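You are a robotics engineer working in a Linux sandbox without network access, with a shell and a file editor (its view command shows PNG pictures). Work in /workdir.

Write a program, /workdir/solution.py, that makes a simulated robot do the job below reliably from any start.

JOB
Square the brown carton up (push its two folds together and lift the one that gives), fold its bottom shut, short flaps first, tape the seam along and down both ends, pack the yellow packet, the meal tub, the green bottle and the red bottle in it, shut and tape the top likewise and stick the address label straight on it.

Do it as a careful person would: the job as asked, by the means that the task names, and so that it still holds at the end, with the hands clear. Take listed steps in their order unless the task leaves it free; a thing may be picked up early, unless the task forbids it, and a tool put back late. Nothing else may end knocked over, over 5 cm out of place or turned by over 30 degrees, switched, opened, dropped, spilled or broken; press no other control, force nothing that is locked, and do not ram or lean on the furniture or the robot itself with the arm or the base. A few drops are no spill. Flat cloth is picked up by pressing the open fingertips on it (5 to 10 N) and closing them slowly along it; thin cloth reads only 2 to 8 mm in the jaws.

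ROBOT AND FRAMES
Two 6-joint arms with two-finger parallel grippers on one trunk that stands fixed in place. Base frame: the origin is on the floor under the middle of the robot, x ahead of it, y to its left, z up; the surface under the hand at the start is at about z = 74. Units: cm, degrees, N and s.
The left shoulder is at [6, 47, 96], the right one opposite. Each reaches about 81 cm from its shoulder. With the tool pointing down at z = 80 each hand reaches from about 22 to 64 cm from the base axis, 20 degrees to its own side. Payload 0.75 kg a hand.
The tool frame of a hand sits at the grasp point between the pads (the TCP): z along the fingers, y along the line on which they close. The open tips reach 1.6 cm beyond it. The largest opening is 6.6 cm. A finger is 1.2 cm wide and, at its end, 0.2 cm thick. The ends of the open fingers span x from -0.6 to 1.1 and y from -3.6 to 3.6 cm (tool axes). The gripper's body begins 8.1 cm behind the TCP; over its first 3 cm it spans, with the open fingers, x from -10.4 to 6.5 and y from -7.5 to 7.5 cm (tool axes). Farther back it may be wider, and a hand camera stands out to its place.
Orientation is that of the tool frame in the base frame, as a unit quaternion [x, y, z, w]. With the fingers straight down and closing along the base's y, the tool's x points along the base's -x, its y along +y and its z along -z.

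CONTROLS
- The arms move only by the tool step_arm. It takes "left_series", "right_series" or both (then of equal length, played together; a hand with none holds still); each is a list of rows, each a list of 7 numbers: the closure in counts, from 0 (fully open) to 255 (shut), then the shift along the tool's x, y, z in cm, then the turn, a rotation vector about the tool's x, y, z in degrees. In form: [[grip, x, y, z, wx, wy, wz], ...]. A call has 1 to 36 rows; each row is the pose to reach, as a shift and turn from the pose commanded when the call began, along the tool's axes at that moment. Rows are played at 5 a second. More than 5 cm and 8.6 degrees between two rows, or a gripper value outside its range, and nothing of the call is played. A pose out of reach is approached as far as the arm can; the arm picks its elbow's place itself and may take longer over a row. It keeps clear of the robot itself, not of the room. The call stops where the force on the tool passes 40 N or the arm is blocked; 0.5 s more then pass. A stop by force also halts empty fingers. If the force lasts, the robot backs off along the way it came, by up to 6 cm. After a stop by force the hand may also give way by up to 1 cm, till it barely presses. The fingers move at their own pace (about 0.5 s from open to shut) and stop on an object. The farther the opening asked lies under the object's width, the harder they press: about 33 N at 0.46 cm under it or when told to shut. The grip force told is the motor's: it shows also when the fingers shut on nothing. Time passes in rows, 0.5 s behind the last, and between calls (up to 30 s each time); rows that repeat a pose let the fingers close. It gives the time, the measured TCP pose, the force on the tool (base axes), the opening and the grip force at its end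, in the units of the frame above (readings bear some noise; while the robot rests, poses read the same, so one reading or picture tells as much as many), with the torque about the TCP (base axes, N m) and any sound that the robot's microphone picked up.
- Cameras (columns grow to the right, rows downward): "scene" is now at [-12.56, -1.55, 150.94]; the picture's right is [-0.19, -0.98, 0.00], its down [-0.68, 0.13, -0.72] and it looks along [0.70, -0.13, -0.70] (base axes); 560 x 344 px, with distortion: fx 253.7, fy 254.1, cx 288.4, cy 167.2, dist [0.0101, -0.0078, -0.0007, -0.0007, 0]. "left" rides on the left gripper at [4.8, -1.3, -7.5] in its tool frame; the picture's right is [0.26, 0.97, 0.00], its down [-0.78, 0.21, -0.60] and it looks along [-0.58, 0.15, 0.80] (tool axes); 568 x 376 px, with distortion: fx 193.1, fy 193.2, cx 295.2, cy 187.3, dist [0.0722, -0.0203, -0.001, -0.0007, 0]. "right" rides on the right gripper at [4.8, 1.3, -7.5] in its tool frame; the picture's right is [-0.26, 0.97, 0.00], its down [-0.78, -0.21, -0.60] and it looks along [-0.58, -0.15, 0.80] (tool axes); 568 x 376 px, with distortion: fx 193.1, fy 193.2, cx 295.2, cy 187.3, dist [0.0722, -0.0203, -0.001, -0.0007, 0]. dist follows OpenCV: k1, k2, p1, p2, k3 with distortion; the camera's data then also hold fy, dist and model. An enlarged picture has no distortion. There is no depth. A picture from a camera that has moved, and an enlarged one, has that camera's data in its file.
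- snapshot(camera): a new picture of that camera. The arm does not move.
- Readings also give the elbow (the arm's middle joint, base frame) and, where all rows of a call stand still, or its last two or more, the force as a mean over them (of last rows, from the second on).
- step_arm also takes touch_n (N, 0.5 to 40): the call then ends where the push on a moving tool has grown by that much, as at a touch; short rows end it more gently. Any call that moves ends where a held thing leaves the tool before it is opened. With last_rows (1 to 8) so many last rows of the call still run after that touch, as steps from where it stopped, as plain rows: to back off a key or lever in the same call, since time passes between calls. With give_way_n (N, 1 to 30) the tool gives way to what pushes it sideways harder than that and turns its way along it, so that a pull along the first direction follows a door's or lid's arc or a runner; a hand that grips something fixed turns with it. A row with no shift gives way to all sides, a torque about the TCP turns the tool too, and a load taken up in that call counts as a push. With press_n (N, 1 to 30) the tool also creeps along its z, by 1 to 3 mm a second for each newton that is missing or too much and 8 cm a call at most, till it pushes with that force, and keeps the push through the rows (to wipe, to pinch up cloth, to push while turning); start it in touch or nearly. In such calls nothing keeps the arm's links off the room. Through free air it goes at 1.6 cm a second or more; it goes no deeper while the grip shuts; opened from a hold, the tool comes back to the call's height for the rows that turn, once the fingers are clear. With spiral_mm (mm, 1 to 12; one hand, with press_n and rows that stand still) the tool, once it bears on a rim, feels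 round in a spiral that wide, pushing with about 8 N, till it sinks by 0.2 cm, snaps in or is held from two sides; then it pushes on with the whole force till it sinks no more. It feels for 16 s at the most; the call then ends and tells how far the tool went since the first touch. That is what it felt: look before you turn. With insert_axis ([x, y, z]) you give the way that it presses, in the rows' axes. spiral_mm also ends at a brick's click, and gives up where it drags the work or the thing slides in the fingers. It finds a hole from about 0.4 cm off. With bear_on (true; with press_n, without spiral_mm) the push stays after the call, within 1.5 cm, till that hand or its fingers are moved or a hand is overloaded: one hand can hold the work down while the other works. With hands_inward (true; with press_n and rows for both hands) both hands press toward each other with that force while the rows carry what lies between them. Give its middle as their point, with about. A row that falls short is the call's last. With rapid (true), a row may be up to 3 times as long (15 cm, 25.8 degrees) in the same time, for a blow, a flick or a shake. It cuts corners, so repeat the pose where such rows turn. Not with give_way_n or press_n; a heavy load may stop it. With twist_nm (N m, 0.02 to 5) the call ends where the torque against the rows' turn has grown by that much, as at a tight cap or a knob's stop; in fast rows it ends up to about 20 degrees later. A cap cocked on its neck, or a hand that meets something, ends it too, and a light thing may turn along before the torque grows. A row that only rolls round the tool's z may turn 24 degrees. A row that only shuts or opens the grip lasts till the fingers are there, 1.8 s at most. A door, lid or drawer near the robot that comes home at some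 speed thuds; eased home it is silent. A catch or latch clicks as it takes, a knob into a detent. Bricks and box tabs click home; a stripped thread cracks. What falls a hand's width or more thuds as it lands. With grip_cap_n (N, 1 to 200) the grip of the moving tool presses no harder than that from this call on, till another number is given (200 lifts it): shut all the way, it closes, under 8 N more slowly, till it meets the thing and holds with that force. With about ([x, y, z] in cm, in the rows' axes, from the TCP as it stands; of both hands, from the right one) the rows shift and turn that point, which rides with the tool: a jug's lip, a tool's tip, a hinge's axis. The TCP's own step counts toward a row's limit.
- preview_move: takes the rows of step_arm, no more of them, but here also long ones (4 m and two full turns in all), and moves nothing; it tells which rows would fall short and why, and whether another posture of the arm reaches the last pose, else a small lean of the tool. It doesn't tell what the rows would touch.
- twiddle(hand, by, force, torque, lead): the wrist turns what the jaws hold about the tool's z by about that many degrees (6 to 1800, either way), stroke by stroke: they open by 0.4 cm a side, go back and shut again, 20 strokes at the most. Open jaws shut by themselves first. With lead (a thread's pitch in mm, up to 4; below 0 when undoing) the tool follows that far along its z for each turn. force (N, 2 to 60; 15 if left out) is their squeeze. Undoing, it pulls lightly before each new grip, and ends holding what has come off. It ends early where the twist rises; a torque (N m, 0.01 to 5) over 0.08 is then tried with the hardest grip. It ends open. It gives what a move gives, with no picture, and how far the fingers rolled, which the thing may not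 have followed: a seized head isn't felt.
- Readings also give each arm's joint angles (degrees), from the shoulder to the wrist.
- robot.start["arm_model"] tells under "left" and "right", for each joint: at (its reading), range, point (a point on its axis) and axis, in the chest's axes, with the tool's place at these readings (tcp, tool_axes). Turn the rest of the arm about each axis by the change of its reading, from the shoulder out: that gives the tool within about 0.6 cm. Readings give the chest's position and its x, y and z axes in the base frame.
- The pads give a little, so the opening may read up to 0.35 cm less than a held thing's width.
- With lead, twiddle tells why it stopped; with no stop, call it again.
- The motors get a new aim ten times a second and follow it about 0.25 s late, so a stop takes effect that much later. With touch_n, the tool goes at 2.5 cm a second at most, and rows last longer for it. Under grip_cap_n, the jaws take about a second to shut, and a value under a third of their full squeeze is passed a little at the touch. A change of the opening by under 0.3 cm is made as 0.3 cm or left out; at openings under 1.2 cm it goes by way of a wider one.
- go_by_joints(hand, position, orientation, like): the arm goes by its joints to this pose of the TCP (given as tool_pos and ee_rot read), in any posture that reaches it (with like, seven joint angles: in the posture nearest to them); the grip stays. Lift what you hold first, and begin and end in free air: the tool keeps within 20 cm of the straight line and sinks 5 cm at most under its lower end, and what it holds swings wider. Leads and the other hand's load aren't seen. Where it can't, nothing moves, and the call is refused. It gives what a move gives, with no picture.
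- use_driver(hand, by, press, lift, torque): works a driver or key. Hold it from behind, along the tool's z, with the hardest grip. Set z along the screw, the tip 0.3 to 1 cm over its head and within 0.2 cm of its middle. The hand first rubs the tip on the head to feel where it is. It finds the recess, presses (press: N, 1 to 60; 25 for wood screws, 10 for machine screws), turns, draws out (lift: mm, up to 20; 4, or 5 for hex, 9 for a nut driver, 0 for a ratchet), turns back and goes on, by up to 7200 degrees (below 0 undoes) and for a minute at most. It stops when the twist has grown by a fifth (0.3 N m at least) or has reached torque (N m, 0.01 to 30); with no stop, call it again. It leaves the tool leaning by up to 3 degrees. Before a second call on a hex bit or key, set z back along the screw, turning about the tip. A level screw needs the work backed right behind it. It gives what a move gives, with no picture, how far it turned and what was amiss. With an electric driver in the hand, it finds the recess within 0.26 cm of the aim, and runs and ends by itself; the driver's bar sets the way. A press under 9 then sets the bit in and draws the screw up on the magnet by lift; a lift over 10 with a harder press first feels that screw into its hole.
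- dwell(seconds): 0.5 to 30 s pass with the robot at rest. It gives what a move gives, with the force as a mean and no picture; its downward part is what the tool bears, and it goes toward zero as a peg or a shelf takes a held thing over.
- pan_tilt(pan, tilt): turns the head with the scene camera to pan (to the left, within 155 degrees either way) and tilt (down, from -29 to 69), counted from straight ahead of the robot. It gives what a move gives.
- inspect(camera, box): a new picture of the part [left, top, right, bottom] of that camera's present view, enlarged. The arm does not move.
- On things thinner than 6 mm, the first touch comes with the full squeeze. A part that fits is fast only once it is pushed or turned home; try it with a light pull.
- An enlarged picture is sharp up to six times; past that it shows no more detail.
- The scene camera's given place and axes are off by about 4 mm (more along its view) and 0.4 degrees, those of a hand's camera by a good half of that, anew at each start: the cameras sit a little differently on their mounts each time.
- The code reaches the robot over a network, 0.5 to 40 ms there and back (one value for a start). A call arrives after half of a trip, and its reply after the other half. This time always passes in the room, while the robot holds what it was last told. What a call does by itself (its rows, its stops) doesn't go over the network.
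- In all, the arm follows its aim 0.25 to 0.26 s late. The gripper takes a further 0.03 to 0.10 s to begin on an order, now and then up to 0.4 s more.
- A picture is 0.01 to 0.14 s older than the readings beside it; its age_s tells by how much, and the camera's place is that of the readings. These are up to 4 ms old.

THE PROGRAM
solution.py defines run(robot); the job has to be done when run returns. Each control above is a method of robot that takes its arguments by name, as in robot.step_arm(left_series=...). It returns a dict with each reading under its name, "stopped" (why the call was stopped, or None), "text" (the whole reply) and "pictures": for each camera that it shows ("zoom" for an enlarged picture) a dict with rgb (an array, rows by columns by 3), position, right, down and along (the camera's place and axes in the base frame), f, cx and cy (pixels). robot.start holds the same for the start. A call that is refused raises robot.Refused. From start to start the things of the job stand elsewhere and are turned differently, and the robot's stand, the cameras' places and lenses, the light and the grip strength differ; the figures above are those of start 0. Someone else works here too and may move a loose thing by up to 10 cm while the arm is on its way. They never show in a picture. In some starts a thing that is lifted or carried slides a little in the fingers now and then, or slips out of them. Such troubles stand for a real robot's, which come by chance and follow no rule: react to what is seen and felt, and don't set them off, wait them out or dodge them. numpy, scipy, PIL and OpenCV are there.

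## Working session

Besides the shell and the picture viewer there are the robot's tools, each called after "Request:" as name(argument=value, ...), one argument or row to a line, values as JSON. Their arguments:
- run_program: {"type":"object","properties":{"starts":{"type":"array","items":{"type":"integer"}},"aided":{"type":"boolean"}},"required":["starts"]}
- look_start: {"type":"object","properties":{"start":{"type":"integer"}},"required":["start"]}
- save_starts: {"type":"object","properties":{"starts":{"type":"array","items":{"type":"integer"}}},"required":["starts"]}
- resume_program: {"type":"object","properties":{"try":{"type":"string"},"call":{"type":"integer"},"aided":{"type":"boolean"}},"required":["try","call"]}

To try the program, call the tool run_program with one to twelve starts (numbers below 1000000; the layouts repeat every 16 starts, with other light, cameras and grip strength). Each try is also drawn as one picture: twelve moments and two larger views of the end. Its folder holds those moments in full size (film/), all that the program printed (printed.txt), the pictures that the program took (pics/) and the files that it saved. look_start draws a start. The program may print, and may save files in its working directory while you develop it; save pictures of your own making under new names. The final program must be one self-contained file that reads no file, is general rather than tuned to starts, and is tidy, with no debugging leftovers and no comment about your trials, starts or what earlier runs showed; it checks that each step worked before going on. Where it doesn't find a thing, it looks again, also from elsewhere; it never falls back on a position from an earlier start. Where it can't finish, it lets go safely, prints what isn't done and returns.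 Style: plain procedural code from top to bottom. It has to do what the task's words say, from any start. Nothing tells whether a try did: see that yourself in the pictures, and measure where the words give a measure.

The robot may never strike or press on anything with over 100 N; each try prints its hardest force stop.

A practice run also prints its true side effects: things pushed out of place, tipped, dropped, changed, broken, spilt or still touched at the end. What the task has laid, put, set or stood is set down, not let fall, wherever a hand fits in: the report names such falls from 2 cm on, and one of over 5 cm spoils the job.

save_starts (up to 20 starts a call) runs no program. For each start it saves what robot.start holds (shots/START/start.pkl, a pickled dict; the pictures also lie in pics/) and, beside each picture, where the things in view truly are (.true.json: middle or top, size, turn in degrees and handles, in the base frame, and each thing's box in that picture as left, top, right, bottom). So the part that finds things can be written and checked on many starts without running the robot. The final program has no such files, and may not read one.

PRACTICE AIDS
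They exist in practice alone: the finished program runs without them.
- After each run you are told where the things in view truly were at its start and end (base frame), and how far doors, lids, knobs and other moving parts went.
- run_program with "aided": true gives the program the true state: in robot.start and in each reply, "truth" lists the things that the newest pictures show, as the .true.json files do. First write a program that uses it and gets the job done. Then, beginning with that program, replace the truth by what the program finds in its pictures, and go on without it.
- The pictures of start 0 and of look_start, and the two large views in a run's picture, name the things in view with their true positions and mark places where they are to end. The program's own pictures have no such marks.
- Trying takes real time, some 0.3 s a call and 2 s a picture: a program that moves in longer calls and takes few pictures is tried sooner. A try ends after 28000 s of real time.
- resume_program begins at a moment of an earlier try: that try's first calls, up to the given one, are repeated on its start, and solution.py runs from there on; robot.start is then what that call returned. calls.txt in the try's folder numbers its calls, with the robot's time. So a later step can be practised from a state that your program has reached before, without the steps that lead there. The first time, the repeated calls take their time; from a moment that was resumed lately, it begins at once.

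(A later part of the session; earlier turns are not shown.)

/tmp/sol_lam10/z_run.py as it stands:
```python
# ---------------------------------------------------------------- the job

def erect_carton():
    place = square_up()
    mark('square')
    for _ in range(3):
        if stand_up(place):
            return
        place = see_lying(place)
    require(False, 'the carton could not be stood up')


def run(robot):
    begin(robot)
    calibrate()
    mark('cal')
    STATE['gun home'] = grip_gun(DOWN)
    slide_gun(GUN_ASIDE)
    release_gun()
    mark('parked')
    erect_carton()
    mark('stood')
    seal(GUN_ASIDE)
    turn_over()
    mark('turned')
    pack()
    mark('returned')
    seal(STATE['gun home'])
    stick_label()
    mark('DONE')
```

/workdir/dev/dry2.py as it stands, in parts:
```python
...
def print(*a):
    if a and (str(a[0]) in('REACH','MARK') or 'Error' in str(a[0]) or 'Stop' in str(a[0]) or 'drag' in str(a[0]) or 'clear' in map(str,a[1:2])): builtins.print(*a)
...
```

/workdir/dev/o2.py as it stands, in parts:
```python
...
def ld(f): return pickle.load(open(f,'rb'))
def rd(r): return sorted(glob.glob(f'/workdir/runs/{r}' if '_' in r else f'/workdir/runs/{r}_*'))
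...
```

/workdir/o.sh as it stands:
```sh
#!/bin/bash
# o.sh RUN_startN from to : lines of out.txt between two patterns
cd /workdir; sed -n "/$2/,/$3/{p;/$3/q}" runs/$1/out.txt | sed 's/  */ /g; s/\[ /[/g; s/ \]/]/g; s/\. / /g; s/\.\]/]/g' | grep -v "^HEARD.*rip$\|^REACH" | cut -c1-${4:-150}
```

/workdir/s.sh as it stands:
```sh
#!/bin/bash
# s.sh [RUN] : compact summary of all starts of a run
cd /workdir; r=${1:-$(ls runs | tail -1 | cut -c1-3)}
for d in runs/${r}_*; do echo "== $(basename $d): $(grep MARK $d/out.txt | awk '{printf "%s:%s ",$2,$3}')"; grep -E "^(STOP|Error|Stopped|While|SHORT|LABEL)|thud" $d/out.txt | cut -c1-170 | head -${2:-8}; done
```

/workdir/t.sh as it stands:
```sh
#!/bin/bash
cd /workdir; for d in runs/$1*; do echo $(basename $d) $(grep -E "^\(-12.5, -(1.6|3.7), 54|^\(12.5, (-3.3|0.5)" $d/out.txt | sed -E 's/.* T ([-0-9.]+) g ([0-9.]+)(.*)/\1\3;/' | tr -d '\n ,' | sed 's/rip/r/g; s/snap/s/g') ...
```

Request:
run_program(
  starts=[29,18,12,11,25,32,35,42],
  aided=true,
)

```text
start 29: the program ran to its end; ended at 912 s after 505 calls; force stops 0; side effects: none; picture: runs/085_start29/film.png
truly, at the start (base frame, cm): brown carton middle [42.6, -5.6, 74.2], turned -82.0 degrees; yellow packet middle [64.5, 26.9, 75.7], turned 161.0 degrees; brown carton inside top [38.0, -6.3, 81.8], turned -82.0 degrees; meal tub middle [37.5, 11.3, 76.2], turned 160.0 degrees; green bottle middle [39.0, 22.0, 78.2], turned 0.0 degrees; red bottle middle [39.4, 29.5, 78.2], turned -41.0 degrees; address label middle [51.6, 14.9, 81.5], turned -91.0 degrees; label feeder middle [54.2, 14.8, 77.7], turned -91.0 degrees; brown carton left bottom flap middle [33.5, -3.4, 74.8], turned to 0.0 degrees (shut 90.0, open 0.0);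 brown carton front bottom flap middle [33.6, -6.9, 74.2], turned to 0.0 degrees (shut 90.0, open 0.0); brown carton left wall middle [42.1, -2.1, 74.8], turned to 2.0 degrees (shut 90.0, open 0.0); brown carton back bottom flap middle [35.8, -21.8, 75.1], turned to 0.0 degrees (shut 90.0, open 0.0); brown carton back wall middle [44.8, -20.4, 75.1], turned to 178.0 degrees (shut 90.0, open 0.0); brown carton left top flap middle [50.8, -0.9, 74.8], turned to 0.0 degrees (shut 90.0, open 0.0); brown carton front top flap middle [51.7, -4.3, 74.2], turned to 0.0 degrees (shut 90.0, open 0.0); brown carton back top flap middle [53.8, -19.1, 75.1], turned to 0.0 degrees (shut 90.0, open 0.0)
truly, at the end (base frame, cm): brown carton middle [43.5, -0.8, 79.5], turned -6.0 degrees; address label middle [43.1, -4.9, 85.0], turned -96.0 degrees; red tape gun middle [50.0, -38.4, 76.9], turned 21.0 degrees
truly, parts that move: brown carton left bottom flap turns from 90 (shut) to 0 (open) degrees: 0 at the start, 0 to 90 on the way, 89.7 at the end; brown carton front bottom flap turns from 90 (shut) to 0 (open) degrees: 0 at the start, 0 to 90.3 on the way, 90 at the end; brown carton left wall turns from 90 (shut) to 0 (open) degrees: 2 at the start, 2 to 135 on the way, 89.2 at the end; brown carton back bottom flap turns from 90 (shut) to 0 (open) degrees: 0 at the start, 0 to 90.3 on the way, 90 at the end; brown carton back wall turns from 90 (shut) to 0 (open) degrees: 178 at the start, 45 to 178 on the way, 90.8 at the end; brown carton left top flap turns from 90 (shut) to 0 (open) degrees: 0 at the start, -0.3 to 96.5 on the way, 89.8 at the end; brown carton front top flap turns from 90 (shut) to 0 (open) degrees: 0 at the start, -0.4 to 90.3 on the way, 90.2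 at the end; brown carton back top flap turns from 90 (shut) to 0 (open) degrees: 0 at the start, -40.6 to 90.4 on the way, 90 at the end

start 18: the program ran to its end; ended at 917 s after 502 calls; force stops 0; side effects: none; picture: runs/085_start18/film.png
truly, at the start (base frame, cm): brown carton middle [44.0, -4.8, 74.2], turned -109.0 degrees; yellow packet middle [46.3, 28.6, 75.7], turned 92.0 degrees; brown carton inside top [39.5, -3.3, 81.8], turned -109.0 degrees; meal tub middle [31.9, 29.2, 76.2], turned 69.0 degrees; green bottle middle [36.5, 14.7, 78.2], turned 112.0 degrees; red bottle middle [27.8, 19.0, 78.2], turned -103.0 degrees; address label middle [58.8, 17.8, 81.5], turned -101.0 degrees; brown carton left bottom flap middle [36.8, 1.4, 74.8], turned to 0.0 degrees (shut 90.0, open 0.0); brown carton front bottom flap middle [35.3, -1.8, 74.2], turned to 0.0 degrees (shut 90.0, open 0.0); label feeder middle [61.4, 17.3, 77.7], turned -101.0 degrees; brown carton back bottom flap middle [30.4, -16.0, 75.1], turned to 0.0 degrees (shut 90.0, open 0.0); brown carton left wall middle [45.1, -1.5, 74.8], turned to 2.0 degrees (shut 90.0, open 0.0); brown carton back wall middle [39.1, -19.0, 75.1], turned to 178.0 degrees (shut 90.0, open 0.0); brown carton left top flap middle [53.4, -4.3, 74.8], turned to 0.0 degrees (shut 90.0, open 0.0); brown carton front top flap middle [52.6, -7.8, 74.2], turned to 0.0 degrees (shut 90.0, open 0.0); brown carton back top flap middle [47.7, -22.0, 75.1], turned to 0.0 degrees (shut 90.0, open 0.0)
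truly, at the end (base frame, cm): brown carton middle [42.6, -0.7, 79.5], turned -9.0 degrees; address label middle [42.2, -4.8, 85.1], turned -98.0 degrees; red tape gun middle [48.7, -42.4, 76.9], turned 7.0 degrees
truly, parts that move: brown carton left bottom flap turns from 90 (shut) to 0 (open) degrees: 0 at the start, 0 to 90 on the way, 89.7 at the end; brown carton front bottom flap turns from 90 (shut) to 0 (open) degrees: 0 at the start, 0 to 90.3 on the way, 90 at the end; brown carton back bottom flap turns from 90 (shut) to 0 (open) degrees: 0 at the start, 0 to 90.3 on the way, 90 at the end; brown carton left wall turns from 90 (shut) to 0 (open) degrees: 2 at the start, 2 to 135 on the way, 89 at the end; brown carton back wall turns from 90 (shut) to 0 (open) degrees: 178 at the start, 45 to 178 on the way, 91 at the end; brown carton left top flap turns from 90 (shut) to 0 (open) degrees: 0 at the start, -0.2 to 98.8 on the way, 89.9 at the end; brown carton front top flap turns from 90 (shut) to 0 (open) degrees: 0 at the start, -0.4 to 90.3 on the way, 90.2 at the end; brown carton back top flap turns from 90 (shut) to 0 (open) degrees: 0 at the start, -40 to 90.3 on the way, 90 at the end

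start 12: the program ran to its end; ended at 957 s after 550 calls; force stops 0; side effects: none; picture: runs/085_start12/film.png
truly, at the start (base frame, cm): brown carton middle [45.0, -4.0, 74.2], turned -90.0 degrees; yellow packet middle [41.3, 27.4, 75.7], turned -143.0 degrees; brown carton inside top [40.3, -4.0, 81.8], turned -90.0 degrees; meal tub middle [46.5, 11.5, 76.2], turned 140.0 degrees; green bottle middle [33.4, 18.3, 78.2], turned -108.0 degrees; red bottle middle [32.8, 25.7, 78.2], turned -63.0 degrees; address label middle [56.0, 17.0, 81.5], turned -90.0 degrees; brown carton left bottom flap middle [36.3, -0.5, 74.8], turned to 0.0 degrees (shut 90.0, open 0.0); brown carton front bottom flap middle [35.9, -4.0, 74.2], turned to 0.0 degrees (shut 90.0, open 0.0); brown carton left wall middle [45.0, -0.5, 74.8], turned to 2.0 degrees (shut 90.0, open 0.0); brown carton back bottom flap middle [35.9, -19.0, 75.1], turned to 0.0 degrees (shut 90.0, open 0.0); brown carton back wall middle [45.0, -19.0, 75.1], turned to 178.0 degrees (shut 90.0, open 0.0); brown carton left top flap middle [53.7, -0.5, 74.8], turned to 0.0 degrees (shut 90.0, open 0.0); brown carton front top flap middle [54.1, -4.0, 74.2], turned to 0.0 degrees (shut 90.0, open 0.0); brown carton back top flap middle [54.1, -19.0, 75.1], turned to 0.0 degrees (shut 90.0, open 0.0); label feeder middle [58.6, 17.0, 77.7], turned -90.0 degrees
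truly, at the end (base frame, cm): brown carton middle [43.2, -1.2, 79.5], turned -7.0 degrees; yellow packet middle [45.3, -12.3, 76.4], turned -88.0 degrees; meal tub middle [39.5, -12.1, 76.8], turned 36.0 degrees; red bottle middle [34.2, -9.2, 79.0], turned -171.0 degrees; address label middle [56.0, 17.0, 81.5], turned -90.0 degrees; red tape gun middle [36.7, -60.3, 76.9], turned 1.0 degrees
truly, parts that move: brown carton left bottom flap turns from 90 (shut) to 0 (open) degrees: 0 at the start, 0 to 90 on the way, 89.7 at the end; brown carton front bottom flap turns from 90 (shut) to 0 (open) degrees: 0 at the start, 0 to 90.3 on the way, 90 at the end; brown carton left wall turns from 90 (shut) to 0 (open) degrees: 2 at the start, 2 to 135 on the way, 88.9 at the end; brown carton back bottom flap turns from 90 (shut) to 0 (open) degrees: 0 at the start, 0 to 90.3 on the way, 90 at the end; brown carton back wall turns from 90 (shut) to 0 (open) degrees: 178 at the start, 45 to 178 on the way, 91.1 at the end; brown carton left top flap turns from 90 (shut) to 0 (open) degrees: 0 at the start, 0 to 96 on the way, 90 at the end; brown carton front top flap turns from 90 (shut) to 0 (open) degrees: 0 at the start, -0.2 to 90.1 on the way, 90 at the end; brown carton back top flap turns from 90 (shut) to 0 (open) degrees: 0 at the start, -39.4 to 90.3 on the way, 90.3 at the end

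start 11: the program ran to its end; ended at 935 s after 504 calls; force stops 0; side effects: none; picture: runs/085_start11/film.png
truly, at the start (base frame, cm): brown carton middle [51.1, -4.7, 74.2], turned -90.0 degrees; yellow packet middle [46.5, 26.9, 75.7], turned 21.0 degrees; brown carton inside top [46.4, -4.7, 81.8], turned -90.0 degrees; meal tub middle [58.1, 27.5, 76.2], turned -96.0 degrees; green bottle middle [39.0, 17.2, 78.2], turned -126.0 degrees; red bottle middle [37.7, 28.5, 78.2], turned -130.0 degrees; address label middle [61.0, 17.0, 81.5], turned -90.0 degrees; brown carton left bottom flap middle [42.4, -1.2, 74.8], turned to 0.0 degrees (shut 90.0, open 0.0); brown carton front bottom flap middle [42.0, -4.7, 74.2], turned to 0.0 degrees (shut 90.0, open 0.0); brown carton back bottom flap middle [41.9, -19.7, 75.1], turned to 0.0 degrees (shut 90.0, open 0.0); brown carton left wall middle [51.1, -1.2, 74.8], turned to 2.0 degrees (shut 90.0, open 0.0); label feeder middle [63.6, 17.0, 77.7], turned -90.0 degrees; brown carton back wall middle [51.1, -19.7, 75.1], turned to 178.0 degrees (shut 90.0, open 0.0); brown carton left top flap middle [59.9, -1.2, 74.8], turned to 0.0 degrees (shut 90.0, open 0.0); brown carton front top flap middle [60.2, -4.8, 74.2], turned to 0.0 degrees (shut 90.0, open 0.0)
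truly, at the end (base frame, cm): brown carton middle [43.0, -0.6, 79.5], turned -6.0 degrees; address label middle [42.4, -5.0, 85.0], turned -97.0 degrees; red tape gun middle [51.9, -40.9, 76.9], turned 11.0 degrees
truly, parts that move: brown carton left bottom flap turns from 90 (shut) to 0 (open) degrees: 0 at the start, 0 to 90 on the way, 89.7 at the end; brown carton front bottom flap turns from 90 (shut) to 0 (open) degrees: 0 at the start, 0 to 90.2 on the way, 90 at the end; brown carton back bottom flap turns from 90 (shut) to 0 (open) degrees: 0 at the start, -0.6 to 90.4 on the way, 90 at the end; brown carton left wall turns from 90 (shut) to 0 (open) degrees: 2 at the start, 2 to 135 on the way, 89 at the end; brown carton back wall turns from 90 (shut) to 0 (open) degrees: 178 at the start, 45 to 178 on the way, 91 at the end; brown carton left top flap turns from 90 (shut) to 0 (open) degrees: 0 at the start, -2.6 to 100.2 on the way, 89.9 at the end; brown carton front top flap turns from 90 (shut) to 0 (open) degrees: 0 at the start, -1.2 to 90.3 on the way, 90.2 at the end; brown carton right bottom flap turns from 90 (shut) to 0 (open) degrees: -0 at the start, -0.4 to 93.3 on the way, 89.7 at the end

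start 25: the program ran to its end; ended at 908 s after 500 calls; force stops 2, the hardest at 40 N; side effects: none; picture: runs/085_start25/film.png
truly, at the start (base frame, cm): yellow packet middle [49.4, 27.8, 75.7], turned 153.0 degrees; brown carton inside top [37.8, -6.5, 81.8], turned -91.0 degrees; meal tub middle [37.8, 10.5, 76.2], turned 93.0 degrees; green bottle middle [32.1, 19.9, 78.2], turned -101.0 degrees; red bottle middle [33.6, 29.4, 78.2], turned -154.0 degrees; address label middle [46.9, 15.3, 81.5], turned -85.0 degrees; brown carton left bottom flap middle [33.9, -2.9, 74.8], turned to 0.0 degrees (shut 90.0, open 0.0); brown carton front bottom flap middle [33.4, -6.4, 74.2], turned to 0.0 degrees (shut 90.0, open 0.0); brown carton left wall middle [42.6, -3.1, 74.8], turned to 2.0 degrees (shut 90.0, open 0.0); brown carton back bottom flap middle [33.0, -21.4, 75.1], turned to 0.0 degrees (shut 90.0, open 0.0); brown carton back wall middle [42.2, -21.6, 75.1], turned to 178.0 degrees (shut 90.0, open 0.0); brown carton left top flap middle [51.4, -3.3, 74.8], turned to 0.0 degrees (shut 90.0, open 0.0); brown carton front top flap middle [51.7, -6.8, 74.2], turned to 0.0 degrees (shut 90.0, open 0.0); brown carton back top flap middle [51.3, -21.8, 75.1], turned to 0.0 degrees (shut 90.0, open 0.0); label feeder middle [49.5, 15.5, 77.7], turned -85.0 degrees; carton leaflet middle [73.5, -1.5, 87.3], turned -91.0 degrees
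truly, at the end (base frame, cm): brown carton middle [43.9, -1.1, 79.5], turned -8.0 degrees; address label middle [43.7, -5.3, 85.0], turned -99.0 degrees; red tape gun middle [54.7, -40.8, 76.9], turned 36.0 degrees
truly, parts that move: brown carton left bottom flap turns from 90 (shut) to 0 (open) degrees: 0 at the start, 0 to 90 on the way, 89.7 at the end; brown carton front bottom flap turns from 90 (shut) to 0 (open) degrees: 0 at the start, 0 to 90.3 on the way, 90 at the end; brown carton left wall turns from 90 (shut) to 0 (open) degrees: 2 at the start, 2 to 135 on the way, 88.9 at the end; brown carton back bottom flap turns from 90 (shut) to 0 (open) degrees: 0 at the start, 0 to 90.3 on the way, 90 at the end; brown carton back wall turns from 90 (shut) to 0 (open) degrees: 178 at the start, 45 to 178 on the way, 91.1 at the end; brown carton left top flap turns from 90 (shut) to 0 (open) degrees: 0 at the start, 0 to 99.2 on the way, 89.9 at the end; brown carton front top flap turns from 90 (shut) to 0 (open) degrees: 0 at the start, -1.3 to 90.3 on the way, 90.2 at the end; brown carton back top flap turns from 90 (shut) to 0 (open) degrees: 0 at the start, -40.9 to 90.3 on the way, 90 at the end

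start 32: the program ran to its end; ended at 956 s after 537 calls; force stops 0; side effects: none; picture: runs/085_start32/film.png
truly, at the start (base frame, cm): brown carton middle [46.9, -6.2, 74.2], turned -105.0 degrees; yellow packet middle [48.5, 30.7, 75.7], turned -106.0 degrees; brown carton inside top [42.3, -5.0, 81.8], turned -105.0 degrees; meal tub middle [40.2, 18.0, 76.2], turned 96.0 degrees; green bottle middle [47.9, 21.9, 78.2], turned -126.0 degrees; red bottle middle [52.5, 12.1, 78.2], turned -118.0 degrees; address label middle [62.0, 21.0, 81.5], turned -93.0 degrees; brown carton back bottom flap middle [34.1, -18.2, 75.1], turned to 0.0 degrees (shut 90.0, open 0.0); brown carton front bottom flap middle [38.1, -3.8, 74.2], turned to 0.0 degrees (shut 90.0, open 0.0); brown carton left bottom flap middle [39.4, -0.5, 74.8], turned to 0.0 degrees (shut 90.0, open 0.0); brown carton back wall middle [42.9, -20.7, 75.1], turned to 178.0 degrees (shut 90.0, open 0.0); brown carton left wall middle [47.8, -2.8, 74.8], turned to 2.0 degrees (shut 90.0, open 0.0); brown carton back top flap middle [51.7, -23.1, 75.1], turned to 0.0 degrees (shut 90.0, open 0.0); brown carton front top flap middle [55.7, -8.6, 74.2], turned to 0.0 degrees (shut 90.0, open 0.0); brown carton left top flap middle [56.2, -5.1, 74.8], turned to 0.0 degrees (shut 90.0, open 0.0); label feeder middle [64.5, 20.8, 77.7], turned -93.0 degrees
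truly, at the end (base frame, cm): brown carton middle [43.3, -1.5, 79.5], turned -10.0 degrees; address label middle [43.1, -5.5, 85.0], turned -100.0 degrees; red tape gun middle [51.5, -46.3, 76.9], turned -9.0 degrees
truly, parts that move: brown carton back bottom flap turns from 90 (shut) to 0 (open) degrees: 0 at the start, 0 to 90.3 on the way, 90 at the end; brown carton front bottom flap turns from 90 (shut) to 0 (open) degrees: 0 at the start, 0 to 90.3 on the way, 90 at the end; brown carton left bottom flap turns from 90 (shut) to 0 (open) degrees: 0 at the start, 0 to 90 on the way, 89.7 at the end; brown carton back wall turns from 90 (shut) to 0 (open) degrees: 178 at the start, 45 to 178 on the way, 91.1 at the end; brown carton left wall turns from 90 (shut) to 0 (open) degrees: 2 at the start, 2 to 135 on the way, 88.9 at the end; brown carton back top flap turns from 90 (shut) to 0 (open) degrees: 0 at the start, -40.4 to 90.3 on the way, 90 at the end; brown carton front top flap turns from 90 (shut) to 0 (open) degrees: 0 at the start, -1.2 to 90.3 on the way, 90.2 at the end; brown carton left top flap turns from 90 (shut) to 0 (open) degrees: 0 at the start, -0.2 to 100.4 on the way, 89.9 at the end

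start 35: the program ran to its end; ended at 943 s after 519 calls; force stops 0; side effects: none; picture: runs/085_start35/film.png
truly, at the start (base frame, cm): yellow packet middle [53.3, 27.4, 75.7], turned -5.0 degrees; brown carton inside top [45.8, -6.3, 81.8], turned -87.0 degrees; meal tub middle [52.8, 11.9, 76.2], turned 99.0 degrees; green bottle middle [40.0, 13.7, 78.2], turned 116.0 degrees; red bottle middle [43.4, 24.5, 78.2], turned -146.0 degrees; address label middle [64.2, 14.5, 81.5], turned -112.0 degrees; brown carton back bottom flap middle [42.2, -21.5, 75.1], turned to 0.0 degrees (shut 90.0, open 0.0); brown carton front bottom flap middle [41.4, -6.5, 74.2], turned to 0.0 degrees (shut 90.0, open 0.0); brown carton left bottom flap middle [41.6, -3.0, 74.8], turned to 0.0 degrees (shut 90.0, open 0.0); brown carton back wall middle [51.3, -21.0, 75.1], turned to 178.0 degrees (shut 90.0, open 0.0); brown carton left wall middle [50.3, -2.5, 74.8], turned to 2.0 degrees (shut 90.0, open 0.0); brown carton back top flap middle [60.5, -20.5, 75.1], turned to 0.0 degrees (shut 90.0, open 0.0); brown carton front top flap middle [59.6, -5.5, 74.2], turned to 0.0 degrees (shut 90.0, open 0.0); brown carton left top flap middle [59.0, -2.0, 74.8], turned to 0.0 degrees (shut 90.0, open 0.0); red tape gun middle [54.0, -39.8, 76.9], turned 18.0 degrees; label feeder middle [66.6, 13.6, 77.7], turned -112.0 degrees
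truly, at the end (base frame, cm): brown carton middle [43.5, -1.6, 79.5], turned -9.0 degrees; address label middle [43.1, -5.7, 85.0], turned -99.0 degrees; red tape gun middle [54.4, -39.0, 76.9], turned 17.0 degrees
truly, parts that move: brown carton back bottom flap turns from 90 (shut) to 0 (open) degrees: 0 at the start, 0 to 90.3 on the way, 90 at the end; brown carton front bottom flap turns from 90 (shut) to 0 (open) degrees: 0 at the start, 0 to 90.3 on the way, 90 at the end; brown carton left bottom flap turns from 90 (shut) to 0 (open) degrees: 0 at the start, 0 to 96 on the way, 89.7 at the end; brown carton back wall turns from 90 (shut) to 0 (open) degrees: 178 at the start, 45 to 178 on the way, 91.1 at the end; brown carton left wall turns from 90 (shut) to 0 (open) degrees: 2 at the start, 2 to 135 on the way, 88.9 at the end; brown carton back top flap turns from 90 (shut) to 0 (open) degrees: 0 at the start, -40.8 to 90.3 on the way, 90 at the end; brown carton front top flap turns from 90 (shut) to 0 (open) degrees: 0 at the start, -3.8 to 90.3 on the way, 90.2 at the end; brown carton left top flap turns from 90 (shut) to 0 (open) degrees: 0 at the start, 0 to 99.4 on the way, 89.9 at the end

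start 42: the program ran to its end; ended at 912 s after 494 calls; force stops 0; side effects: none; picture: runs/085_start42/film.png
truly, at the start (base frame, cm): brown carton middle [50.0, -4.0, 74.2], turned -90.0 degrees; yellow packet middle [47.2, 32.0, 75.7], turned 40.0 degrees; brown carton inside top [45.3, -4.0, 81.8], turned -90.0 degrees; meal tub middle [33.6, 28.9, 76.2], turned -23.0 degrees; green bottle middle [43.5, 13.2, 78.2], turned -60.0 degrees; red bottle middle [36.0, 18.2, 78.2], turned -111.0 degrees; address label middle [61.0, 17.0, 81.5], turned -90.0 degrees; brown carton front bottom flap middle [40.9, -4.0, 74.2], turned to 0.0 degrees (shut 90.0, open 0.0); brown carton left bottom flap middle [41.3, -0.5, 74.8], turned to 0.0 degrees (shut 90.0, open 0.0); brown carton back bottom flap middle [40.9, -19.0, 75.1], turned to 0.0 degrees (shut 90.0, open 0.0); brown carton left wall middle [50.0, -0.5, 74.8], turned to 2.0 degrees (shut 90.0, open 0.0); brown carton back wall middle [50.0, -19.0, 75.1], turned to 178.0 degrees (shut 90.0, open 0.0); brown carton left top flap middle [58.7, -0.5, 74.8], turned to 0.0 degrees (shut 90.0, open 0.0); brown carton front top flap middle [59.1, -4.0, 74.2], turned to 0.0 degrees (shut 90.0, open 0.0); brown carton back top flap middle [59.1, -19.0, 75.1], turned to 0.0 degrees (shut 90.0, open 0.0); label feeder middle [63.6, 17.0, 77.7], turned -90.0 degrees
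truly, at the end (base frame, cm): brown carton middle [43.2, -1.3, 79.5], turned -10.0 degrees; address label middle [42.4, -5.5, 85.0], turned -99.0 degrees; red tape gun middle [52.3, -41.9, 76.9], turned 10.0 degrees
truly, parts that move: brown carton front bottom flap turns from 90 (shut) to 0 (open) degrees: 0 at the start, 0 to 90.3 on the way, 90 at the end; brown carton left bottom flap turns from 90 (shut) to 0 (open) degrees: 0 at the start, 0 to 90.1 on the way, 89.7 at the end; brown carton back bottom flap turns from 90 (shut) to 0 (open) degrees: 0 at the start, 0 to 90.4 on the way, 90 at the end; brown carton left wall turns from 90 (shut) to 0 (open) degrees: 2 at the start, 2 to 135 on the way, 88.8 at the end; brown carton back wall turns from 90 (shut) to 0 (open) degrees: 178 at the start, 45 to 178 on the way, 91.2 at the end; brown carton left top flap turns from 90 (shut) to 0 (open) degrees: 0 at the start, -0.6 to 97.3 on the way, 89.9 at the end; brown carton front top flap turns from 90 (shut) to 0 (open) degrees: 0 at the start, -0.8 to 90.3 on the way, 90.2 at the end; brown carton back top flap turns from 90 (shut) to 0 (open) degrees: 0 at the start, -39.6 to 90.4 on the way, 90 at the end
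```

```bash
cd /workdir; ./s.sh 085; ./t.sh 085;  python3 dev/an4.py 085 2>&1 | cut -c5-150 | sed 's/  */ /g'
```

```text
== 085_start11: calibrate:44 slide_gun:61 square:97 erect_carton:108 creased:127 shut:167 gun:180 taped:221 seal:226 turn_over:240 spread:257 packed:344 pack:359 creased:379 shut:419 gun:432 taped:471 seal:476 stick_label:504 
LABEL [-0.2  3.2  0. ] -1 0
== 085_start12: calibrate:44 slide_gun:61 square:98 erect_carton:110 creased:130 shut:170 gun:182 taped:221 seal:226 turn_over:240 spread:256 packed:339 pack:354 creased:374 shut:414 gun:426 taped:474 FAILED:512 
SHORT 444 ['seal:1250', 'tape_near_end:1199', 'roll_tape:1156', 'send_rows:221']  row 35 (row 35: the arm would meet the robot's body; short by 1.3 cm and 5.0 degrees)
SHORT 445 ['seal:1250', 'tape_near_end:1199', 'roll_tape:1156', 'send_rows:221']  row 1 (row 1: the arm would meet the robot's body; short by 1.5 cm and 5.0 degrees)
SHORT 446 ['seal:1250', 'tape_near_end:1199', 'roll_tape:1156', 'send_rows:221']  row 1 (row 1: the arm would meet the robot's body; short by 1.5 cm and 5.0 degrees)
SHORT 448 ['seal:1250', 'tape_near_end:1202', 'roll_tape:1156', 'send_rows:221']  row 25 (row 25: joint 4 at its end (1 is at the shoulder); short by 1.1 cm and 4.0 degre
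SHORT 449 ['seal:1250', 'tape_near_end:1202', 'roll_tape:1156', 'send_rows:221']  row 1 (row 1: joint 4 at its end (1 is at the shoulder); short by 1.2 cm and 5.0 degrees
SHORT 451 ['seal:1250', 'tape_near_end:1202', 'roll_tape:1156', 'send_rows:221']  row 28 (row 28: the arm would meet the robot's body; short by 1.6 cm and 5.0 degrees)
SHORT 452 ['seal:1250', 'tape_near_end:1202', 'roll_tape:1156', 'send_rows:221']  row 1 (row 1: the arm would meet the robot's body; short by 1.6 cm and 5.0 degrees)
SHORT 454 ['seal:1250', 'tape_near_end:1202', 'roll_tape:1156', 'send_rows:221']  row 1 (row 1: the arm would meet the robot's body; short by 2.6 cm and 1.0 degrees)
== 085_start18: calibrate:44 slide_gun:60 square:96 erect_carton:108 creased:128 shut:168 gun:181 taped:220 seal:225 turn_over:239 spread:256 packed:344 pack:359 creased:379 shut:419 gun:432 taped:469 seal:474 stick_label:502 
LABEL [0.  3.6 0.1] 1 0
== 085_start25: calibrate:44 slide_gun:60 square:96 erect_carton:108 creased:128 shut:168 gun:181 taped:218 seal:223 turn_over:237 spread:253 packed:338 pack:352 creased:372 shut:412 gun:425 taped:464 seal:469 stick_label:500 
STOP 454 ['seal:1251', 'lay_gun:1080', 'send_rows:221'] row 21 (right hand): the force on the tool passed its limit at 40 N (the readin
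STOP 457 ['seal:1251', 'lay_gun:1085', 'send_rows:221'] row 6 (right hand): the force on the tool passed its limit at 40 N (the reading
LABEL [0.3 3.5 0. ] -1 0
== 085_start29: calibrate:44 slide_gun:60 square:96 erect_carton:108 creased:128 shut:168 gun:181 taped:224 seal:229 turn_over:243 spread:260 packed:345 pack:360 creased:380 shut:420 gun:433 taped:472 seal:477 stick_label:505 
LABEL [-0.1  3.6  0. ] 0 0
== 085_start32: calibrate:44 slide_gun:61 square:97 erect_carton:109 creased:128 shut:168 gun:207 taped:244 seal:249 turn_over:263 spread:280 packed:368 pack:382 creased:402 shut:442 gun:468 taped:505 seal:510 stick_label:537 
LABEL [0.3 3.7 0. ] 0 0
== 085_start35: calibrate:44 slide_gun:60 square:96 erect_carton:108 creased:128 shut:168 gun:205 taped:242 seal:247 turn_over:261 spread:277 packed:364 pack:378 creased:398 shut:438 gun:451 taped:488 seal:493 stick_label:519 
LABEL [0.1 3.6 0. ] 0 0
== 085_start42: calibrate:44 slide_gun:60 square:97 erect_carton:109 creased:129 shut:169 gun:181 taped:218 seal:223 turn_over:237 spread:253 packed:336 pack:350 creased:370 shut:410 gun:423 taped:460 seal:465 stick_label:494 
LABEL [-0.3  3.4  0. ] 1 0
085_start11 -0.81r;-0.82rr;0.83r;0.87;1.0r;-0.74r;-0.77rr;0.9;0.96r;1.12; 16 19 5 15 21 8
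085_start12 -0.79r;-0.68r;0.78r;0.95;1.03r;-0.8r;-0.75rr;0.24;-0.02;-0.03;0.46; 17 20 9 17 0 0
085_start18 -0.8r;-0.82rr;0.86r;0.96;1.09;-0.76r;-0.74rr;0.94;1.0r;0.98rsr; 17 21 7 17 18 9
085_start25 -0.96r;-0.92rr;1.0r;1.06;1.05r;-0.99r;-0.9rr;1.01r;1.07;1.2r; 16 19 6 15 17 4
085_start29 -0.75;-0.71rr;0.83;0.87;0.96r;1.16;-0.76r;-0.72r;0.84;0.91;1.02r; 17 20 7 16 17 10
085_start32 -1.24r;-0.78rrr;1.16r;1.33;1.34r;-1.21r;-1.12rr;1.18r;1.21;1.23r; 17 21 9 16 21 7
085_start35 -1.18r;-1.2rr;1.09r;1.2;1.29rr;-1.1r;-0.69rr;0.98r;1.05;1.2r; 15 19 4 14 20 5
085_start42 -0.92r;-0.7rr;1.01r;0.98;1.02r;-0.96r;-0.9rr;1.0r;1.06;1.06rsr; 16 19 7 15 21 7

start11 185 v [ 1. 7. 12.] [-0.1 -4.6]r [-0.2 -0.7]rr [0.6 1.8] [-0.1 1.7]rrr [-0.1 1.7]rr [0.1 1.6]r [ 0.2 -1.9]r [-0. -2.3] 
start11 437 v [-2. 6. 10.] [ 0.5 -4.5]r [ 1.2 -0.5]rr [0.5 1.8] [-0.8 1.6]rrr [-0.5 1.7]r [-0.3 1.7]r [-1.2 -2.6] [-0.8 -2.7]r 
start12 187 v [-3. 4. 11.] [-0. -4.3]r [ 0.4 -0.3]r [0.5 1.7] [-0.2 1.7]rrr [-0.1 1.7]rr [-0.1 1.7]r [-0.2 -2.1]r [ 0.2 -2.4] 
start12 431 v [-1. 5. 11.] [ 0.5 -4.1]r [ 0.9 -0.2]rr [0.8 1.8] [0. 1.7]rrr [-0.2 1.7]r [-0.1 1.6]rr [2.3 1.6] [2.3 1.6] 
start18 186 v [ 1. 4. 11.] [ 0.3 -4.1]r [ 0.2 -0.2]rr [0.1 1.9] [-0.3 1.6]rrr [-0.3 1.7]rr [-0.4 1.6]r [-0.1 -2.1]r [ 0. -2.5] 
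start18 437 v [-1. 4. 11.] [ 0.5 -4. ]r [0.9 0. ]rr [-0. 2.] [-0.4 1.6]rrr [-0.3 1.7]r [-0.5 1.7]r [-0.1 -2.6] [ 0.2 -3.1]r 
start25 186 v [-1. 3. 7.] [ 0.1 -4.5]r [ 0.2 -0.6]rr [0.6 1.7] [-0.4 1.6]rrr [-0.3 1.7]r [-0. 1.6]rr [-0.3 -1.9]r [-0.4 -1.9] 
start25 430 v [1. 3. 8.] [ 0.4 -4.2]r [0.5 0.2]rr [0.1 1.7] [-0.2 1.6]rrr [-0.2 1.7]r [-0.1 1.6]r [ 0.2 -2.1]r [ 0. -1.9] 
start29 186 v [-1. 2. 12.] [-0.1 -4.7] [-0. -0.6]rr [-0.3 1.8] [-0.5 1.7]rrr [-0.4 1.6]rr [-0.1 1.7]r [ 0.4 -2.5] [-0.1 -2.6] 
start29 438 v [-2. 4. 11.] [ 0.8 -4.4]r [ 1. -0.4]r [0.5 1.8] [-0.3 1.7]rrr [-0.4 1.6]r [-0.2 1.7]rr [-0.3 -2.8] [ 0.1 -2.8] 
start32 212 v [-1. 1. 6.] [ 0.4 -4. ]r [-0.2 0.6]rrr [-0.7 2.3] [-0.6 1.7]rr [0.2 1.7]r [0.2 1.7]rr [-1.3 -0.5]r [-0.2 -1. ] 
start32 473 v [-3. 3. 6.] [ 0.1 -4.4]r [ 0.2 -0.3]rr [0.3 1.8] [-0.4 1.7]rrr [-0.1 1.7]r [-0. 1.6]r [-0.4 -1.6]r [-0.5 -1.8] 
start35 210 v [-3. 0. 6.] [-0.5 -4.1]r [-0.5 -0.2]rr [-0.1 2. ] [-0.5 1.7]rrr [-0. 1.7]rr [0.1 1.6]r [ 0. -1.3]r [-0. -1.4] 
start35 456 v [-0. 2. 7.] [ 0.3 -3.7]r [0.6 0.4]rr [-0.3 2.2]r [-0.8 1.7]rrr [-0.1 1.7]r [-0.1 1.7]rr [ 0.1 -1.1]r [ 0.1 -1.2] 
start42 186 v [-2. 2. 8.] [-0.1 -4.2]r [-0. -0.2]rr [0.1 1.8]r [-0.4 1.7]rrr [-0.1 1.7]rr [-0.1 1.6]r [-0.3 -1.7]r [-0.3 -1.9] 
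start42 428 v [-0. 2. 7.] [ 0.4 -4.3]r [ 0.7 -0.1]rr [0.1 1.7] [-0.2 1.6]rrr [-0.1 1.7]r [-0. 1.6]r [-0.4 -2.3]r [-0.2 -2.4] 
```

```bash
cd /workdir && ./o.sh 085_start12 "MARK gun 426" "SHORT 448" 170 | tail -12; ./o.sh 085_start25 "HEARD 45" "MARK taped 464" 200; cat > /tmp/q.py <<'EOF'
exec(open('/workdir/dev/o2.py').read())
for d,a,b in (('085_start12',441,446),('085_start12',197,201),('085_start25',451,459)):
    L=ld(rd(d)[0]+'/log.pkl')
    for n,name,kw,r,fr in L:
        if a<=n<=b and name=='step_arm': print(n,fr[1],len(kw['right_series']),r['right_joint angles'],r['right_tool_pos'],r['right_elbow'],r['right_force'])
EOF
python3 /tmp/q.py
```

```text
NOTE slip 439 [-0.02 8.38 0.21] 20
(-3, 1.7, 12, -1, -10) 440 rol [-3.4 -0.3 2.1] phi 10 inh [0.6 -0.2 -0.9] t 90 box [-0.2 0 -0.3] F [5 3 6] T -0.12 g 2.19 rip
NOTE slip 441 [-0.01 8.39 0.21] 18
(-9, 1.7, 14, -1, -10) 442 rol [-9.4 -0.1 2.1] phi 12 inh [0.6 -0.2 -0.8] t 90 box [-0.2 0 -0.3] F [4 3 6] T -0.16 g 2.19 rip, rip
(-13.5, 1.7, 18, -1, -9) 443 rol [-15.1 -1 -0] phi 14 inh [0.5 -0.2 -0.8] t 88 box [-0.2 0 -0.3] F [4 6 -7] T 0.2 g 2.19 
SHORT 444 ['seal:1250', 'tape_near_end:1199', 'roll_tape:1156', 'send_rows:221'] row 35 (row 35: the arm would meet the robot's body; short by 1.3 cm and 5.0 degrees)
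HEARD 444 snap
SHORT 445 ['seal:1250', 'tape_near_end:1199', 'roll_tape:1156', 'send_rows:221'] row 1 (row 1: the arm would meet the robot's body; short by 1.5 cm and 5.0 degrees)
SHORT 446 ['seal:1250', 'tape_near_end:1199', 'roll_tape:1156', 'send_rows:221'] row 1 (row 1: the arm would meet the robot's body; short by 1.5 cm and 5.0 degrees)
(-14, -1.6, 54, 0, -2) 446 rol [-39.6 1.8 -0.5] phi 143 inh [1 0.8 -0.6] t 37 box [-0.2 0 -0.3] F [0 -2 -1] T -0.05 g 2.19 
NOTE slip 447 [1.36 9.24 0.21] 7
SHORT 448 ['seal:1250', 'tape_near_end:1202', 'roll_tape:1156', 'send_rows:221'] row 25 (row 25: joint 4 at its end (1 is at the shoulder); short by 1.1 cm and 4.0 degree
442 tape_top:1193 7 [43.1, 1.5, 0.0, 124.7, 116.4, 43.9, 33.1] [31.29, -6.39, 104.55] [10.9, -42.41, 125.8] [4.3, 3.0, 5.8]
443 tape_top:1194 10 [53.2, -2.8, 0.0, 133.2, 129.4, 37.6, 21.2] [25.09, -5.83, 102.48] [8.69, -43.41, 126.3] [5.0, 5.5, -6.9]
444 tape_near_end:1199 36 [77.1, 2.4, 0.0, 144.4, 58.4, 50.8, -52.5] [-1.54, -20.9, 85.62] [7.6, -40.01, 125.71] [1.3, -2.2, -0.4]
445 tape_near_end:1199 36 [77.1, 2.4, 0.0, 144.4, 58.3, 50.8, -52.5] [-1.53, -20.9, 85.61] [7.6, -40.01, 125.71] [-0.2, -1.6, -0.9]
446 tape_near_end:1199 7 [77.1, 2.4, 0.0, 144.4, 58.3, 50.8, -52.5] [-1.52, -20.9, 85.61] [7.6, -40.01, 125.71] [-0.1, -2.4, -1.0]
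198 tape_top:1193 7 [40.3, -2.4, 0.0, 115.4, 102.5, 45.4, 51.2] [32.44, -6.4, 111.84] [9.62, -43.98, 126.2] [5.4, 3.5, 6.1]
199 tape_top:1194 10 [48.9, -8.2, 0.0, 124.6, 109.3, 38.2, 43.5] [26.38, -5.91, 109.87] [7.0, -45.8, 126.5] [6.1, 4.8, -3.9]
200 tape_near_end:1199 16 [72.6, -7.5, 0.0, 143.3, 163.6, 42.1, -43.6] [15.1, -5.37, 103.34] [6.6, -45.09, 126.5] [1.3, 0.4, 1.0]
451 tape_near_end:1214 5 [40.0, -11.8, 0.0, 165.2, 136.1, 70.3, -22.0] [19.27, -18.87, 99.8] [5.7, -47.21, 126.59] [2.9, 4.8, -6.2]
452 tape_near_end:1215 2 [40.0, -11.9, 0.0, 165.3, 136.1, 70.3, -22.0] [19.27, -18.88, 99.79] [5.7, -47.21, 126.59] [1.8, 5.4, -7.5]
453 tape_near_end:1215 17 [39.9, -11.9, 0.0, 165.4, 136.1, 70.3, -21.9] [19.24, -18.92, 99.77] [5.7, -47.21, 126.59] [2.5, 4.5, -7.0]
454 lay_gun:1080 21 [-4.8, 67.8, 0.0, 31.7, 81.7, 117.2, -1.2] [57.51, -33.68, 95.88] [35.91, -49.5, 101.81] [-7.9, 0.7, -1.9]
455 lay_gun:1080 1 [-4.8, 67.6, 0.0, 31.0, 81.6, 115.8, -2.7] [58.0, -33.49, 96.21] [35.91, -49.49, 101.91] [-36.1, 3.2, 5.4]
456 lay_gun:1082 5 [-2.9, 67.6, 0.0, 30.7, 78.5, 115.7, -8.0] [57.43, -31.93, 95.25] [36.0, -48.49, 101.89] [-20.9, 1.6, 4.3]
457 lay_gun:1085 28 [-5.5, 67.6, 0.0, 30.3, 66.6, 115.0, -11.1] [57.77, -35.27, 91.83] [35.9, -49.9, 101.92] [5.8, -0.6, -2.8]
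458 lay_gun:1085 23 [1.5, 35.1, 0.0, 96.6, 3.2, 45.3, -38.4] [51.6, -44.98, 77.27] [28.09, -46.41, 117.11] [8.2, 0.6, -5.0]
459 lay_gun:1087 2 [1.6, 35.2, 0.0, 97.0, 3.1, 44.5, -38.4] [51.51, -45.01, 76.98] [28.2, -46.41, 117.1] [2.2, 0.3, 1.8]
```

```bash
cd /workdir && cat sol/z_run.py; cat > /tmp/q.py <<'EOF'
exec(open('/workdir/dev/o2.py').read())
for d in rd('085')+rd('082'):
    L=ld(d+'/log.pkl'); S=ld(d+'/states.pkl'); o={}
    for n,name,kw,r,fr in L:
        if name=='step_arm' and any('tape_near_end' in f for f in fr):
            a,T=pickle.loads(S[n]); k=a['taped']; j=r['right_joint angles']
            if k not in o or j[4]>o[k][0]: o[k]=(j[4],j[0],j[5],a['box'][:3].round(1),a['slip'].round(1))
    print(d[-7:],*[' '.join(map(str,v)) for v in o.values()],sep=' | ')
EOF
python3 /tmp/q.py; grep -n "SEAL_PLACE\|BOX_AT\|WORK" sol/*.py | cut -c1-170
```

```text
# ---------------------------------------------------------------- the job

def let_go():
    """Sets down what the hands hold, takes them clear of the work and puts the gun back."""
    relax(*HANDS)
    holds_gun = STATE['right']['load'] is GUN_LOAD
    if holds_gun:
        move(2, right=raised(where('right'), 10))
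        lay_gun(STATE['gun home'])
    for hand in HANDS:
        if where(hand)[0][2] < TABLE + 26:
            move(wait=3, **{hand: where(hand) + (min(gap(hand) + 2, OPEN),)})
            move(1.5, **{hand: raised(backed(goal(hand), 4), 6)})
        withdraw(hand)
    if 'gun home' in STATE and norm((find('tape gun') - STATE['gun home'])[:2]) > 4:
        slide_gun(STATE['gun home'])


def run(robot):
    steps = [('calibrating', calibrate), ('moving the tape gun aside', slide_gun),
             ('squaring the carton up', erect_carton), ('shutting and taping the bottom', seal),
             ('turning the carton over', turn_over), ('packing', pack),
             ('shutting and taping the top', seal), ('sticking the label on', stick_label)]
    begin(robot)
    try:
        while steps:
            steps[0][1]()
            mark(steps[0][1].__name__)
            del steps[0]
        print('The carton is packed, taped and labelled.')
    except (RuntimeError, robot.Refused) as trouble:
        print(f'Stopped: {trouble}. Not done: {", ".join(name for name, _ in steps)}.')
        mark('FAILED')
        try:
            let_go()
        except (RuntimeError, robot.Refused) as more:
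            print(f'While letting go: {more}.')
start11 | 151.4 66.1 42.1 [41.5 -8.8  4.4] [-0.   9.9  0.6] | 174.2 75.7 62.7 [41.8 -8.5 -7.1] [0.  5.9 0.5]
start12 | 163.6 72.6 42.1 [43.8 -8.7 -4.2] [-0.   5.3  0.2] | 175.8 76.2 53.8 [42.6 -8.9 -6.7] [1.4 9.2 0.2]
start18 | 160.2 66.8 47.5 [43.6 -9.1 -4.3] [-0.1  3.2  0. ] | 174.1 74.4 63.2 [41.8 -8.7 -7.4] [-0.2  4.3  0. ]
start25 | 160.4 68.9 44.4 [43.1 -9.2 -3.2] [0.2 3.4 0.3] | 171.4 72.7 65.9 [42.5 -8.7 -8. ] [0.4 0.2 0. ]
start29 | 152.1 59.6 55.6 [43.4 -8.4 -0.6] [0.6 5.1 0.2] | 172.8 71.7 63.8 [42.4 -8.3 -5.8] [0.3 4.8 0.3]
start32 | 136.5 60.7 58.6 [43.9 -8.4  1.1] [-0.6 -1.   0. ] | 172.2 76.2 67.0 [ 42.5  -8.8 -10.2] [-0.5  1.3  0. ]
start35 | 141.2 62.4 55.8 [43.2 -9.1  0.3] [-0.6  1.   0. ] | 164.6 72.0 69.4 [42.4 -9.2 -7.3] [-0.3  0.7  0. ]
start42 | 147.1 64.8 54.0 [43.1 -9.3 -1.2] [0.1 2.  0. ] | 171.1 74.5 67.9 [42.5 -9.1 -9.7] [0.  1.3 0. ]
start22 | 154.7 67.7 50.1 [41.7 -8.7 -0.8] [0.2 2.8 0. ] | 173.5 76.9 66.3 [ 41.6  -8.8 -11. ] [0.3 1.5 0. ]
start25 | 164.8 71.1 45.3 [42.7 -9.5 -4.9] [0.3 2.2 0.3]
start28 | 158.3 71.1 50.1 [42.2 -9.2 -4.1] [-0.4  1.1  0. ]
start29 | 170.2 71.8 43.2 [42.6 -9.  -4.7] [0.5 6.1 0.4] | 174.0 75.3 59.6 [42.4 -8.4 -5.6] [0.4 8.  0.5]
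start30 | 145.7 62.5 48.9 [42.6 -9.1  1.9] [-0.   2.8  0. ] | 174.2 74.5 66.0 [42.4 -9.4 -9.7] [-0.1 -0.2  0. ]
```

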